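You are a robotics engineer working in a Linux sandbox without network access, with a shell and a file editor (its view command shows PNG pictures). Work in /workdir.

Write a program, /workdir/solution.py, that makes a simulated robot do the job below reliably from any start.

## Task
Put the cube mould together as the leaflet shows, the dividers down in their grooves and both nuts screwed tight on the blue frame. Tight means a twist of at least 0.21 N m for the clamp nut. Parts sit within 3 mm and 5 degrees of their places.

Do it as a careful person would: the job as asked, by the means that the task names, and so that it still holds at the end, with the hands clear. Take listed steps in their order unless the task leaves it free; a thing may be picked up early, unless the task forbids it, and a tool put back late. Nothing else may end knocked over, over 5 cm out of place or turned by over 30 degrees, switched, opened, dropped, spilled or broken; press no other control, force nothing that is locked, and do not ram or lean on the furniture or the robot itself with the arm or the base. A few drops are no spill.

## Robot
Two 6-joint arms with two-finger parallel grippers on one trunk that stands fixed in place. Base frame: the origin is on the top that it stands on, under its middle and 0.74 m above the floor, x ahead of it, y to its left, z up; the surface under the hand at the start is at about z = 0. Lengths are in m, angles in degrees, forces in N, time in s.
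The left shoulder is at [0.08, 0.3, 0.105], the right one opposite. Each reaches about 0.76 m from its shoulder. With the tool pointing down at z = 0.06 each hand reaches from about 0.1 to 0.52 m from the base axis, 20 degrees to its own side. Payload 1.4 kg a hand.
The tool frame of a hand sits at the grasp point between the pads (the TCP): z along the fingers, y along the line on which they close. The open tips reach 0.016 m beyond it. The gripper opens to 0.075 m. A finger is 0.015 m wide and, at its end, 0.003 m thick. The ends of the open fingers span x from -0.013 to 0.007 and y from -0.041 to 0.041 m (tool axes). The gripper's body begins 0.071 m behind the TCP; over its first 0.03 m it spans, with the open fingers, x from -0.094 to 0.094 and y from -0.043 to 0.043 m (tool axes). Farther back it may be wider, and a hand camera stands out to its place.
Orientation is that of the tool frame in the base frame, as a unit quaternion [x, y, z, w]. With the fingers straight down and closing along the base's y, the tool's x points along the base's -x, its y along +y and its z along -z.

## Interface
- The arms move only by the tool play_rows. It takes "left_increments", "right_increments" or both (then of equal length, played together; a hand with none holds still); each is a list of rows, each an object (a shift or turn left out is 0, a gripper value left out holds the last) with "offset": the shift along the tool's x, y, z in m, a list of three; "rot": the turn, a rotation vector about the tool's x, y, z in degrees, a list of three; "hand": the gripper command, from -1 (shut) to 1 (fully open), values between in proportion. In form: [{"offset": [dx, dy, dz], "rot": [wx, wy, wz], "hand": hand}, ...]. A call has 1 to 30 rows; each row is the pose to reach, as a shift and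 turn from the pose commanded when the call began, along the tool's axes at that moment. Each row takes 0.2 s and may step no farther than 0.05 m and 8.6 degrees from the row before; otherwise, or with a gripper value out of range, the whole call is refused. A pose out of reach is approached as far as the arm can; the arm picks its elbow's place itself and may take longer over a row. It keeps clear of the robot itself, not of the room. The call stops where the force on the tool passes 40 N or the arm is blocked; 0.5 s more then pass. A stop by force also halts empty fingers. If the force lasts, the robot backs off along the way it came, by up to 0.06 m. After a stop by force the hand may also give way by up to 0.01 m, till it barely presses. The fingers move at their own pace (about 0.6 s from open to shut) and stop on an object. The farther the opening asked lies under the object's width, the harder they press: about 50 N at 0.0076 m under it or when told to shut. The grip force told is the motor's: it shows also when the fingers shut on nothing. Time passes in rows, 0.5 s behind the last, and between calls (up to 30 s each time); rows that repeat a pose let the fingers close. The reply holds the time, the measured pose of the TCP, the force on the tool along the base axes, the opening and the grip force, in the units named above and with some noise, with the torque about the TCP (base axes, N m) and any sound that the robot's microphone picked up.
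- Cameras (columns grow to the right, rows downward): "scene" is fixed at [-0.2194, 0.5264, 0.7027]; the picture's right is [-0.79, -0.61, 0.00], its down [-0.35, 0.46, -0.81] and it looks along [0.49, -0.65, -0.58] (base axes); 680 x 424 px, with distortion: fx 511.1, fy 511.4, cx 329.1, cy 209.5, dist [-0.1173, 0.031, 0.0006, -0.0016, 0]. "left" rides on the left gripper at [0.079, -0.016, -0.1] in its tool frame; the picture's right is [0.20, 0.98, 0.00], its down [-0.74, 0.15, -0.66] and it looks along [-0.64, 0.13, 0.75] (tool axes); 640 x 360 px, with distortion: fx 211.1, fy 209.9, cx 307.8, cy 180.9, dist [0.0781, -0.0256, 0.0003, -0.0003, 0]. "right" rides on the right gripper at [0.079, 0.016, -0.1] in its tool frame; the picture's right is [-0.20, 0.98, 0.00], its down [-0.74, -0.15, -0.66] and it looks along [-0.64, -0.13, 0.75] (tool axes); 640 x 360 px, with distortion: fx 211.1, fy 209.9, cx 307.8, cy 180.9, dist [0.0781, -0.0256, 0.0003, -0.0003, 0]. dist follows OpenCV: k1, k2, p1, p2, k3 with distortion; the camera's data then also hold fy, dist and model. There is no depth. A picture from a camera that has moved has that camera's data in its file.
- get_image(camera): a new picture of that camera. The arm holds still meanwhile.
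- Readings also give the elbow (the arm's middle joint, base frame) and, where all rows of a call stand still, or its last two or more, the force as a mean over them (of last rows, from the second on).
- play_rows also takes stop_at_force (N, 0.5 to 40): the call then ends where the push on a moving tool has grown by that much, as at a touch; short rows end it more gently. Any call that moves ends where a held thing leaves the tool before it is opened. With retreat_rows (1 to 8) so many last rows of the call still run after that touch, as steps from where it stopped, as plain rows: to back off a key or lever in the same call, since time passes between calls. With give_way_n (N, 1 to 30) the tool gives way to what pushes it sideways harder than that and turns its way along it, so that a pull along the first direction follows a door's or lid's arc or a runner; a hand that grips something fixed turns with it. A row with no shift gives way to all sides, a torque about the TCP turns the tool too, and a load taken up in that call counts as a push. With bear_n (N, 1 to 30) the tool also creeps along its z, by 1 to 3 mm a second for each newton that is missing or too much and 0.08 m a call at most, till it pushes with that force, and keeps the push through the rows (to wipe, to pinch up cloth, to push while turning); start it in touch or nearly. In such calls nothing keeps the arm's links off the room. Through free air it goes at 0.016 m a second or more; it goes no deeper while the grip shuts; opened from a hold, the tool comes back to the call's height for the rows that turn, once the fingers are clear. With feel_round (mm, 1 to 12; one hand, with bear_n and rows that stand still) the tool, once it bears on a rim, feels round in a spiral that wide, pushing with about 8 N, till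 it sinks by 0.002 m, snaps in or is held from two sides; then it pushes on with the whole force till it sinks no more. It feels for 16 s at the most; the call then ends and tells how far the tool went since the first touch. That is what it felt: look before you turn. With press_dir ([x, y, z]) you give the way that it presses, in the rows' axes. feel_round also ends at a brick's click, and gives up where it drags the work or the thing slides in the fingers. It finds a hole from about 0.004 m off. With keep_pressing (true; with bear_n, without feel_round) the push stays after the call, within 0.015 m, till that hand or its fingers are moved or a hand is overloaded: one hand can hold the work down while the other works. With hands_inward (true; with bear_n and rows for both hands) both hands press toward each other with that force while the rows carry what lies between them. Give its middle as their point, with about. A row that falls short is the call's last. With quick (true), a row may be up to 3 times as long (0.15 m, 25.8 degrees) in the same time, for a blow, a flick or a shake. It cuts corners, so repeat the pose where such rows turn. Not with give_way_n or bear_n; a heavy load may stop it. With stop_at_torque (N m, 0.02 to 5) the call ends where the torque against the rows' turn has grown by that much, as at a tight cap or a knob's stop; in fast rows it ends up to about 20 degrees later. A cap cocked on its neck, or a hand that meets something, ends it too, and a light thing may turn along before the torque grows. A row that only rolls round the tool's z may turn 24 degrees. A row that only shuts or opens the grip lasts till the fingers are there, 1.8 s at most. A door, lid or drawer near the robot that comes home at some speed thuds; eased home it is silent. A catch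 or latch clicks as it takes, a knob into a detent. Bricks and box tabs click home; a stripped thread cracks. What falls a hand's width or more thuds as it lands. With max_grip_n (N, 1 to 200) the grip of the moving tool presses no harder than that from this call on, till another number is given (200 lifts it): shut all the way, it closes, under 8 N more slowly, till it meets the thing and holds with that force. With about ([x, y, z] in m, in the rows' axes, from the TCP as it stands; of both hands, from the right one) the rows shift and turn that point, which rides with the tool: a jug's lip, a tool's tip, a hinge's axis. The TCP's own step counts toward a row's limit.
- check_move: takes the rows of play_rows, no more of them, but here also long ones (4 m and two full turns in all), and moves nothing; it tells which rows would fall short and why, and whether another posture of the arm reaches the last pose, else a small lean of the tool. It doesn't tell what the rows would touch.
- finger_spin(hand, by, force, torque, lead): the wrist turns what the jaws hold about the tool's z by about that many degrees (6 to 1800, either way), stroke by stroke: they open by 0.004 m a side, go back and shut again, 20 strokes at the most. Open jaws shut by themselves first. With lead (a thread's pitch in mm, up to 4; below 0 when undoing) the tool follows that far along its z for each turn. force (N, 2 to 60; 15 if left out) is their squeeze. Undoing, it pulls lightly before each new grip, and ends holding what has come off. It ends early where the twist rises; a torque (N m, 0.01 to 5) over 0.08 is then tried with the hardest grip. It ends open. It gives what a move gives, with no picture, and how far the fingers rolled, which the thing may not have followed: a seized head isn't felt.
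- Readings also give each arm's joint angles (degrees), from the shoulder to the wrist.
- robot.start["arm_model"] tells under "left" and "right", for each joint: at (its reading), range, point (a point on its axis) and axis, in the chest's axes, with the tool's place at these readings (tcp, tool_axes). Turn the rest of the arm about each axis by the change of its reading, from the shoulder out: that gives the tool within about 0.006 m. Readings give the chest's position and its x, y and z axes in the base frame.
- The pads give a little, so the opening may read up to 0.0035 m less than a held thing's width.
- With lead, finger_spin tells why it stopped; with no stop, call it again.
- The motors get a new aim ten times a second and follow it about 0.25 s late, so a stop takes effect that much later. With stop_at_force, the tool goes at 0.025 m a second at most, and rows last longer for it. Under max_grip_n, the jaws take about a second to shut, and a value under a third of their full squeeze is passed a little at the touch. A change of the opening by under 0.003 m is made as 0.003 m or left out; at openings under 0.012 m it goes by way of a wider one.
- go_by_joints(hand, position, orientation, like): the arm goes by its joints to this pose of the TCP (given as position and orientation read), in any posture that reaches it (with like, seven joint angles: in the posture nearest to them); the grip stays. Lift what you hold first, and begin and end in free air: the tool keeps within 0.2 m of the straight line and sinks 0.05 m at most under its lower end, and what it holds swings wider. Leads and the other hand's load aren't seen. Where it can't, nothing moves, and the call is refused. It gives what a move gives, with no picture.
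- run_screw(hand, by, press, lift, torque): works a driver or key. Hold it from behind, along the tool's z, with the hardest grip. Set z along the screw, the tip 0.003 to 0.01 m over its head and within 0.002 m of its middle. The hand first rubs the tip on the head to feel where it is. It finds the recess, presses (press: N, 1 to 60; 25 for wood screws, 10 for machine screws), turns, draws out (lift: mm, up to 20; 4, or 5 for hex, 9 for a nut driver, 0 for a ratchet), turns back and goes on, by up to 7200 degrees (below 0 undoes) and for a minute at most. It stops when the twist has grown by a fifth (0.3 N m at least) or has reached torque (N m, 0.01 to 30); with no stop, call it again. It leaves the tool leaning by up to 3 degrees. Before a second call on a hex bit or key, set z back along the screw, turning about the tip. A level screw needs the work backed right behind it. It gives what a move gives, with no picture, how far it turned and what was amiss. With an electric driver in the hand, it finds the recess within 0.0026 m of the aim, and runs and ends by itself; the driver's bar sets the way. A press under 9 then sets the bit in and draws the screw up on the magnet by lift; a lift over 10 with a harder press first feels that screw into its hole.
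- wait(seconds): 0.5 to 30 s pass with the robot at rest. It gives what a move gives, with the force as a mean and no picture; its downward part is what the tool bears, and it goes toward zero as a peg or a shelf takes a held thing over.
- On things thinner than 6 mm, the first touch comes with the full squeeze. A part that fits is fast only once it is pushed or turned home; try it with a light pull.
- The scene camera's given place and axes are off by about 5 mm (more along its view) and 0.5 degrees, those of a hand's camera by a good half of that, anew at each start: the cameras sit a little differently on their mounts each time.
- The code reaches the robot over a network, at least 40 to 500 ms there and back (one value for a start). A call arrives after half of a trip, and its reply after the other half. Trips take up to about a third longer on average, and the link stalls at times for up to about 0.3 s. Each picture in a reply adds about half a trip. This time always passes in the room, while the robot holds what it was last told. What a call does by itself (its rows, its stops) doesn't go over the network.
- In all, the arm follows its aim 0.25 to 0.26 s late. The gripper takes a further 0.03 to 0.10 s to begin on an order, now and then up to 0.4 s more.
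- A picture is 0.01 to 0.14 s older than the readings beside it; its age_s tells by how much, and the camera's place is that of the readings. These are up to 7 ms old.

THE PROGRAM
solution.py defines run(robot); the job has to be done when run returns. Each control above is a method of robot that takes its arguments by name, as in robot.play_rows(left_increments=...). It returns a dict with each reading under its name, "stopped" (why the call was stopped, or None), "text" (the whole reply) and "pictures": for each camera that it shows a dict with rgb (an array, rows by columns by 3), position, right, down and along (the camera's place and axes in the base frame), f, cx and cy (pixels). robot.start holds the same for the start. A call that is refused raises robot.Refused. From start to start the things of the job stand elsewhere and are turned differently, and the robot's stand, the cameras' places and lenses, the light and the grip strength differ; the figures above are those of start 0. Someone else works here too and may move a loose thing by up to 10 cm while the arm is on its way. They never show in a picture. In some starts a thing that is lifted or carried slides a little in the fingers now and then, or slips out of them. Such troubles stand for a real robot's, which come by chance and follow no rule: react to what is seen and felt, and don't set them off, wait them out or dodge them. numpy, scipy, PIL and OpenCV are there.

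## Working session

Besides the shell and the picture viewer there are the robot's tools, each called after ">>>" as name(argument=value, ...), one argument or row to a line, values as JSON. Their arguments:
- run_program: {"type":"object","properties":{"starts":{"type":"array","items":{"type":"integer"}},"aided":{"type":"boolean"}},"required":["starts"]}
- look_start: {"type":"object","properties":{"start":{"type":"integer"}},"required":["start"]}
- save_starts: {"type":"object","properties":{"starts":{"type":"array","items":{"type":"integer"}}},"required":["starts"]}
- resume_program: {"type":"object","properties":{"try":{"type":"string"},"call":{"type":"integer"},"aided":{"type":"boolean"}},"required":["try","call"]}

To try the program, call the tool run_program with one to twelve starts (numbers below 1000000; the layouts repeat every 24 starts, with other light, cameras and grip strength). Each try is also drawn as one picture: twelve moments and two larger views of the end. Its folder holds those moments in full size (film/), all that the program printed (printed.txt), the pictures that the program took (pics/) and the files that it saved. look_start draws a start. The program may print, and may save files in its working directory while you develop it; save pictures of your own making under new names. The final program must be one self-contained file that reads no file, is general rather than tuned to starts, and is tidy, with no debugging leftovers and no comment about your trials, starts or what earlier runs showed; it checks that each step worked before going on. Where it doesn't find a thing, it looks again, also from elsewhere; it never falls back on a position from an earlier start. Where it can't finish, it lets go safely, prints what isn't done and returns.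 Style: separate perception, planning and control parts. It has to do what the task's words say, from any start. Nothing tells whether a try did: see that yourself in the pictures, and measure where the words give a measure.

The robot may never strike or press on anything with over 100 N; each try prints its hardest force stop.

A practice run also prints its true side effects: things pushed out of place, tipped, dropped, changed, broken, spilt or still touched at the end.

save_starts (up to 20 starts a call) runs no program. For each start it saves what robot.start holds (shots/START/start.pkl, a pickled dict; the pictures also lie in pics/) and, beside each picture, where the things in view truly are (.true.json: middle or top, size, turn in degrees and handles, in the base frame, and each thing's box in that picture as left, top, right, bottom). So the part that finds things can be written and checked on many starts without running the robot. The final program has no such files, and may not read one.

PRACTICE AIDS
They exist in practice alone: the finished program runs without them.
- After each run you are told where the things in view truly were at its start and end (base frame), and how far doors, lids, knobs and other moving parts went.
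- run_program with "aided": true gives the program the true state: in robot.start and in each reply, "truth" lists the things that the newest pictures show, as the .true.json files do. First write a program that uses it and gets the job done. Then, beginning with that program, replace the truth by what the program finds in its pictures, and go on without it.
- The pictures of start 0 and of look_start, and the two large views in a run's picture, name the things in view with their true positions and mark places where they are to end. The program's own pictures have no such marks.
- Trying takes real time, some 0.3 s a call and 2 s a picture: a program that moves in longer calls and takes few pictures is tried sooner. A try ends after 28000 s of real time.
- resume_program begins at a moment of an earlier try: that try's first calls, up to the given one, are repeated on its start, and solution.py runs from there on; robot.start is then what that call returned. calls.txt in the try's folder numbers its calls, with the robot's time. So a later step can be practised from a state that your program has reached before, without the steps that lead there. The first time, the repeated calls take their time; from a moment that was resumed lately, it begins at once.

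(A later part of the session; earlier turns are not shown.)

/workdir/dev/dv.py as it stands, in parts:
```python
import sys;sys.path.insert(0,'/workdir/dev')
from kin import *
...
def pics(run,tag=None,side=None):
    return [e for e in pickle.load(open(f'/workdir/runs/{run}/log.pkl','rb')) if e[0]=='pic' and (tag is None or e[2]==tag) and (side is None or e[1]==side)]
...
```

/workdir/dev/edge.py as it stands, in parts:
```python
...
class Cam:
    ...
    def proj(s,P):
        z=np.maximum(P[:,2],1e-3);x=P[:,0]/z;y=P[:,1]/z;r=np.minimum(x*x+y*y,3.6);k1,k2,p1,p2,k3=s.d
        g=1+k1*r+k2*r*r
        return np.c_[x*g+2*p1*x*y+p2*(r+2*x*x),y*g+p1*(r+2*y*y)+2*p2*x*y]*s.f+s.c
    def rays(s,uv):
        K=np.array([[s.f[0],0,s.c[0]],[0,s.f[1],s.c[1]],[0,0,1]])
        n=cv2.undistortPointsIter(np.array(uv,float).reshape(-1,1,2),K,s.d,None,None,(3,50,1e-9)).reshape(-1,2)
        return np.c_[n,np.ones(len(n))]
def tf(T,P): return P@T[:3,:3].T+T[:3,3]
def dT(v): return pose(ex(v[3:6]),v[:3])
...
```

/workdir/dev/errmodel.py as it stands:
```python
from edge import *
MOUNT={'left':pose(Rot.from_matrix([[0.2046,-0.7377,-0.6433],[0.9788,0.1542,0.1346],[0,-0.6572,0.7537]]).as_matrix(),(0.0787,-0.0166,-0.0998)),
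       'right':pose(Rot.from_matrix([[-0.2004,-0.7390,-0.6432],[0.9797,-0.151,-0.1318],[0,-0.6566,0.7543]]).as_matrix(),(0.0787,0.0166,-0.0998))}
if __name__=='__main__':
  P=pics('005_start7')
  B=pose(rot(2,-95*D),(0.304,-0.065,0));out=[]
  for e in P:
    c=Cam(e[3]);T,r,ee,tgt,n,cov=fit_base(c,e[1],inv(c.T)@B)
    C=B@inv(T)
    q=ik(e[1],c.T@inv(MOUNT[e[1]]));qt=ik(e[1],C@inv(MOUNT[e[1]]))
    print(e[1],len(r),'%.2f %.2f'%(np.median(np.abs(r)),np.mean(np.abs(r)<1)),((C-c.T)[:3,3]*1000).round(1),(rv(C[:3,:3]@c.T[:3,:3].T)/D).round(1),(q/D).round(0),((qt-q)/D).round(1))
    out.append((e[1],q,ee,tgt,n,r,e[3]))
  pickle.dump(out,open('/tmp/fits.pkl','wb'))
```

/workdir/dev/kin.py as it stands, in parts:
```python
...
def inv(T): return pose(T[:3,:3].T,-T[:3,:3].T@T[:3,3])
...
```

View /workdir/pics/m.png

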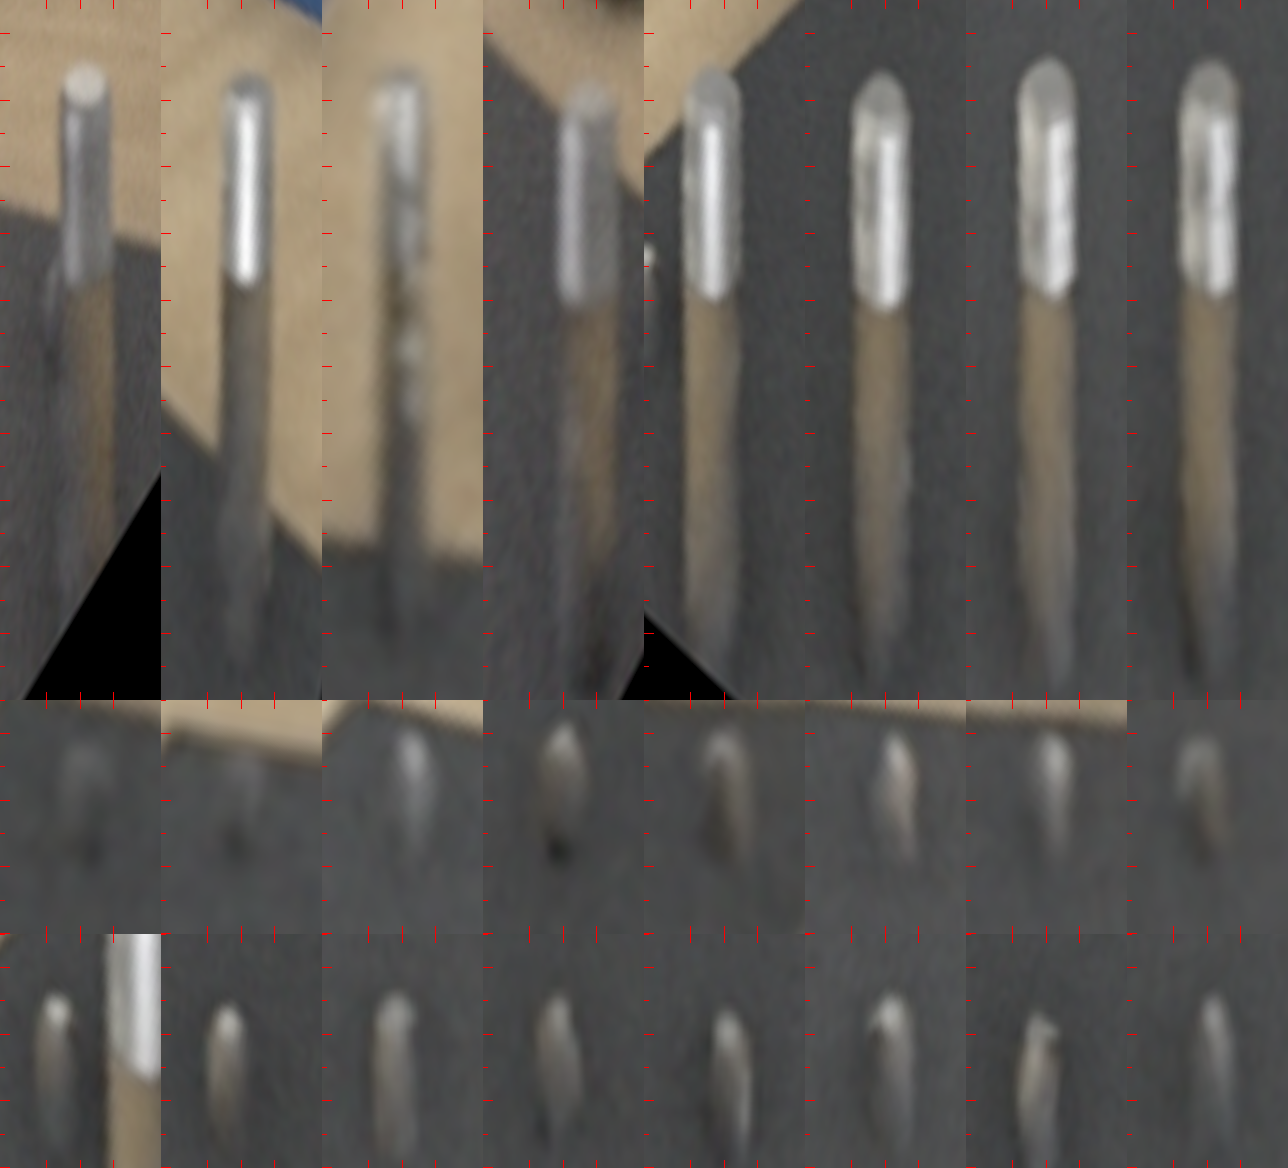

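```bash
cd /workdir/dev; cat > /tmp/t.py <<'E'
import sys;sys.path.insert(0,'/workdir/dev')
from errmodel import *
Q=pics('006_start7','finger')
def z(rgb,x0,y0,x1,y1,k=3):
    im=cv2.resize(rgb[y0:y1,x0:x1,::-1],None,fx=k,fy=k,interpolation=cv2.INTER_CUBIC)
    im=(255*(im/255.)**0.55).astype(np.uint8)
    for x in range((x0+19)//20*20,x1,20):
        for y in range((y0+19)//20*20,y1,20): cv2.circle(im,(int((x-x0+.5)*k),int((y-y0+.5)*k)),1,(0,0,255),-1)
        cv2.putText(im,str(x),(int((x-x0)*k)-10,10),0,0.35,(0,0,255))
    for y in range((y0+19)//20*20,y1,20): cv2.putText(im,str(y),(0,int((y-y0)*k)+4),0,0.35,(0,0,255))
    return im
d=pickle.load(open('/workdir/shots/0/start.pkl','rb'))
cv2.imwrite('/workdir/pics/m.png',np.vstack([z(Q[6][3]['rgb'],110,125,490,360),z(Q[9][3]['rgb'],110,125,490,360)]))
E
python3 /tmp/t.py
```

```text
(no output)
```

View /workdir/pics/m.png

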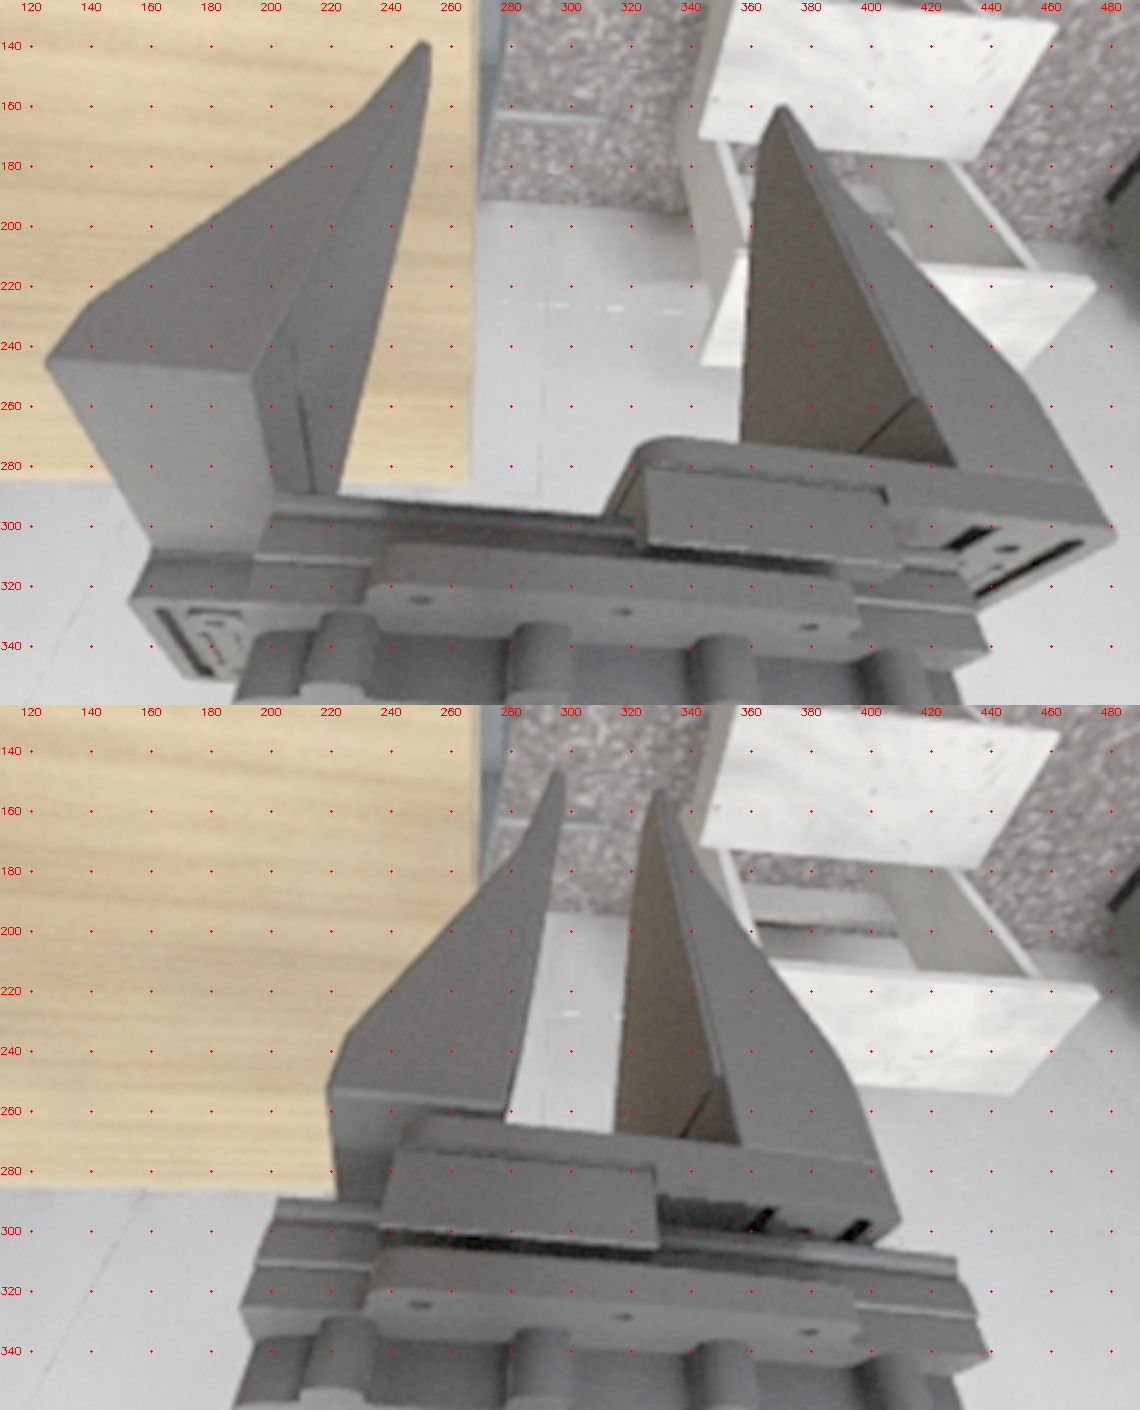

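```bash
cd /workdir/dev; cat > /tmp/t.py <<'E'
import sys;sys.path.insert(0,'/workdir/dev')
from errmodel import *
Q=pics('006_start7','finger');c=Cam(Q[6][3])
M=MOUNT['left']@dT(np.r_[-.0026,.0008,0,0.2*D,-.05*D,.05*D])
def tri(a,b,s):
    def f(P):
        return np.r_[c.proj(tf(inv(M),np.array([P+[0,s*0.03745,0]])))[0]-a,c.proj(tf(inv(M),np.array([P+[0,s*0.00955,0]])))[0]-b]
    r=least_squares(f,[0,0,-0.02]);return (r.x*1000).round(1),r.fun.round(1)
for n,a,b,s in [('tip',(251,138),(296,146),-1),('kink',(228,165),(281,175),-1),('knee',(139,225),(226,232),-1),('top',(125,246),(219,252),-1),('inner',(193,249),(278,258),-1),
  ('tip',(370,159),(329,152),1),('knee',(451,250),(392,245),1),('corner',(481,303),(410,296),1),('slot',(415,257),(350,249),1),('carr',(404,287),(327,278),1),('carr2',(325,282),(242,273),1),('carr3',(326,306),(237,298),1)]:
    print(n,s,*tri(np.array(a),np.array(b),s))
# back inner edge of +y finger on its inner plane
for g,uvs in((.03745,[(363,175),(360,200),(357,270),(373,163),(390,200),(415,257),(428,280)]),(.00955,[(324,165),(319,200),(315,266)])):
  for uv in uvs:
    d=M[:3,:3]@c.rays([uv])[0];t=(g-M[1,3])/d[1];print(uv,((M[:3,3]+t*d)*1000).round(1))
E
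python3 /tmp/t.py; cd ..; python3 -c "
import pickle,cv2,numpy as np
d=pickle.load(open('shots/4/start.pkl','rb'))['pictures']['scene']['rgb'][:,:,::-1]
e=cv2.imread('runs/005_start7/pics/070_left.png')
g=lambda im,k:(255*(cv2.resize(im,None,fx=k,fy=k,interpolation=cv2.INTER_CUBIC)/255.)**0.6).astype(np.uint8)
cv2.imwrite('pics/m.png',np.hstack([g(d[10:150,150:270],4),g(d[110:250,345:465],4),g(e[185:360,430:580],3.2)]))"
```

```text
tip -1 [ 6.5 -2.4 15.7] [ 0.  -0.1 -0.   0.1]
kink -1 [  3.2  -8.9 -10.5] [-0.1  0.8  0.1 -0.8]
knee -1 [  7.4 -25.3 -53.8] [ 0.1 -0.8 -0.1  0.9]
top -1 [  6.3 -25.5 -61.1] [ 0.1 -0.9 -0.1  0.9]
inner -1 [  7.4  -5.6 -61.3] [-0.1  0.6  0.1 -0.6]
tip 1 [ 6.8  0.1 15.1] [-0.   0.1  0.  -0.1]
knee 1 [  3.7  24.9 -46.7] [-0.2  1.6  0.2 -1.5]
corner 1 [  4.3  24.2 -68.2] [-0.1  0.6  0.1 -0.6]
slot 1 [  5.8   3.7 -53.5] [-0.   0.2  0.  -0.2]
carr 1 [  7.8  -7.4 -67.1] [ 0.  -0.2 -0.   0.2]
carr2 1 [  6.  -35.5 -67.3] [ 0.1 -0.8 -0.1  0.8]
carr3 1 [  4.6 -35.3 -74.1] [ 0.1 -0.7 -0.   0.7]
(363, 175) [-5.9 37.4 13.7]
(360, 200) [-18.2  37.4   1.1]
(357, 270) [-43.3  37.4 -35.7]
(373, 163) [ 8.3 37.4  8.7]
(390, 200) [  9.8  37.4 -25.2]
(415, 257) [ 10.3  37.4 -56.3]
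(428, 280) [ 11.7  37.4 -65.6]
(324, 165) [-5.2  9.5 16.8]
(319, 200) [-22.5   9.5  -0.3]
(315, 266) [-39.1   9.5 -38.4]
```

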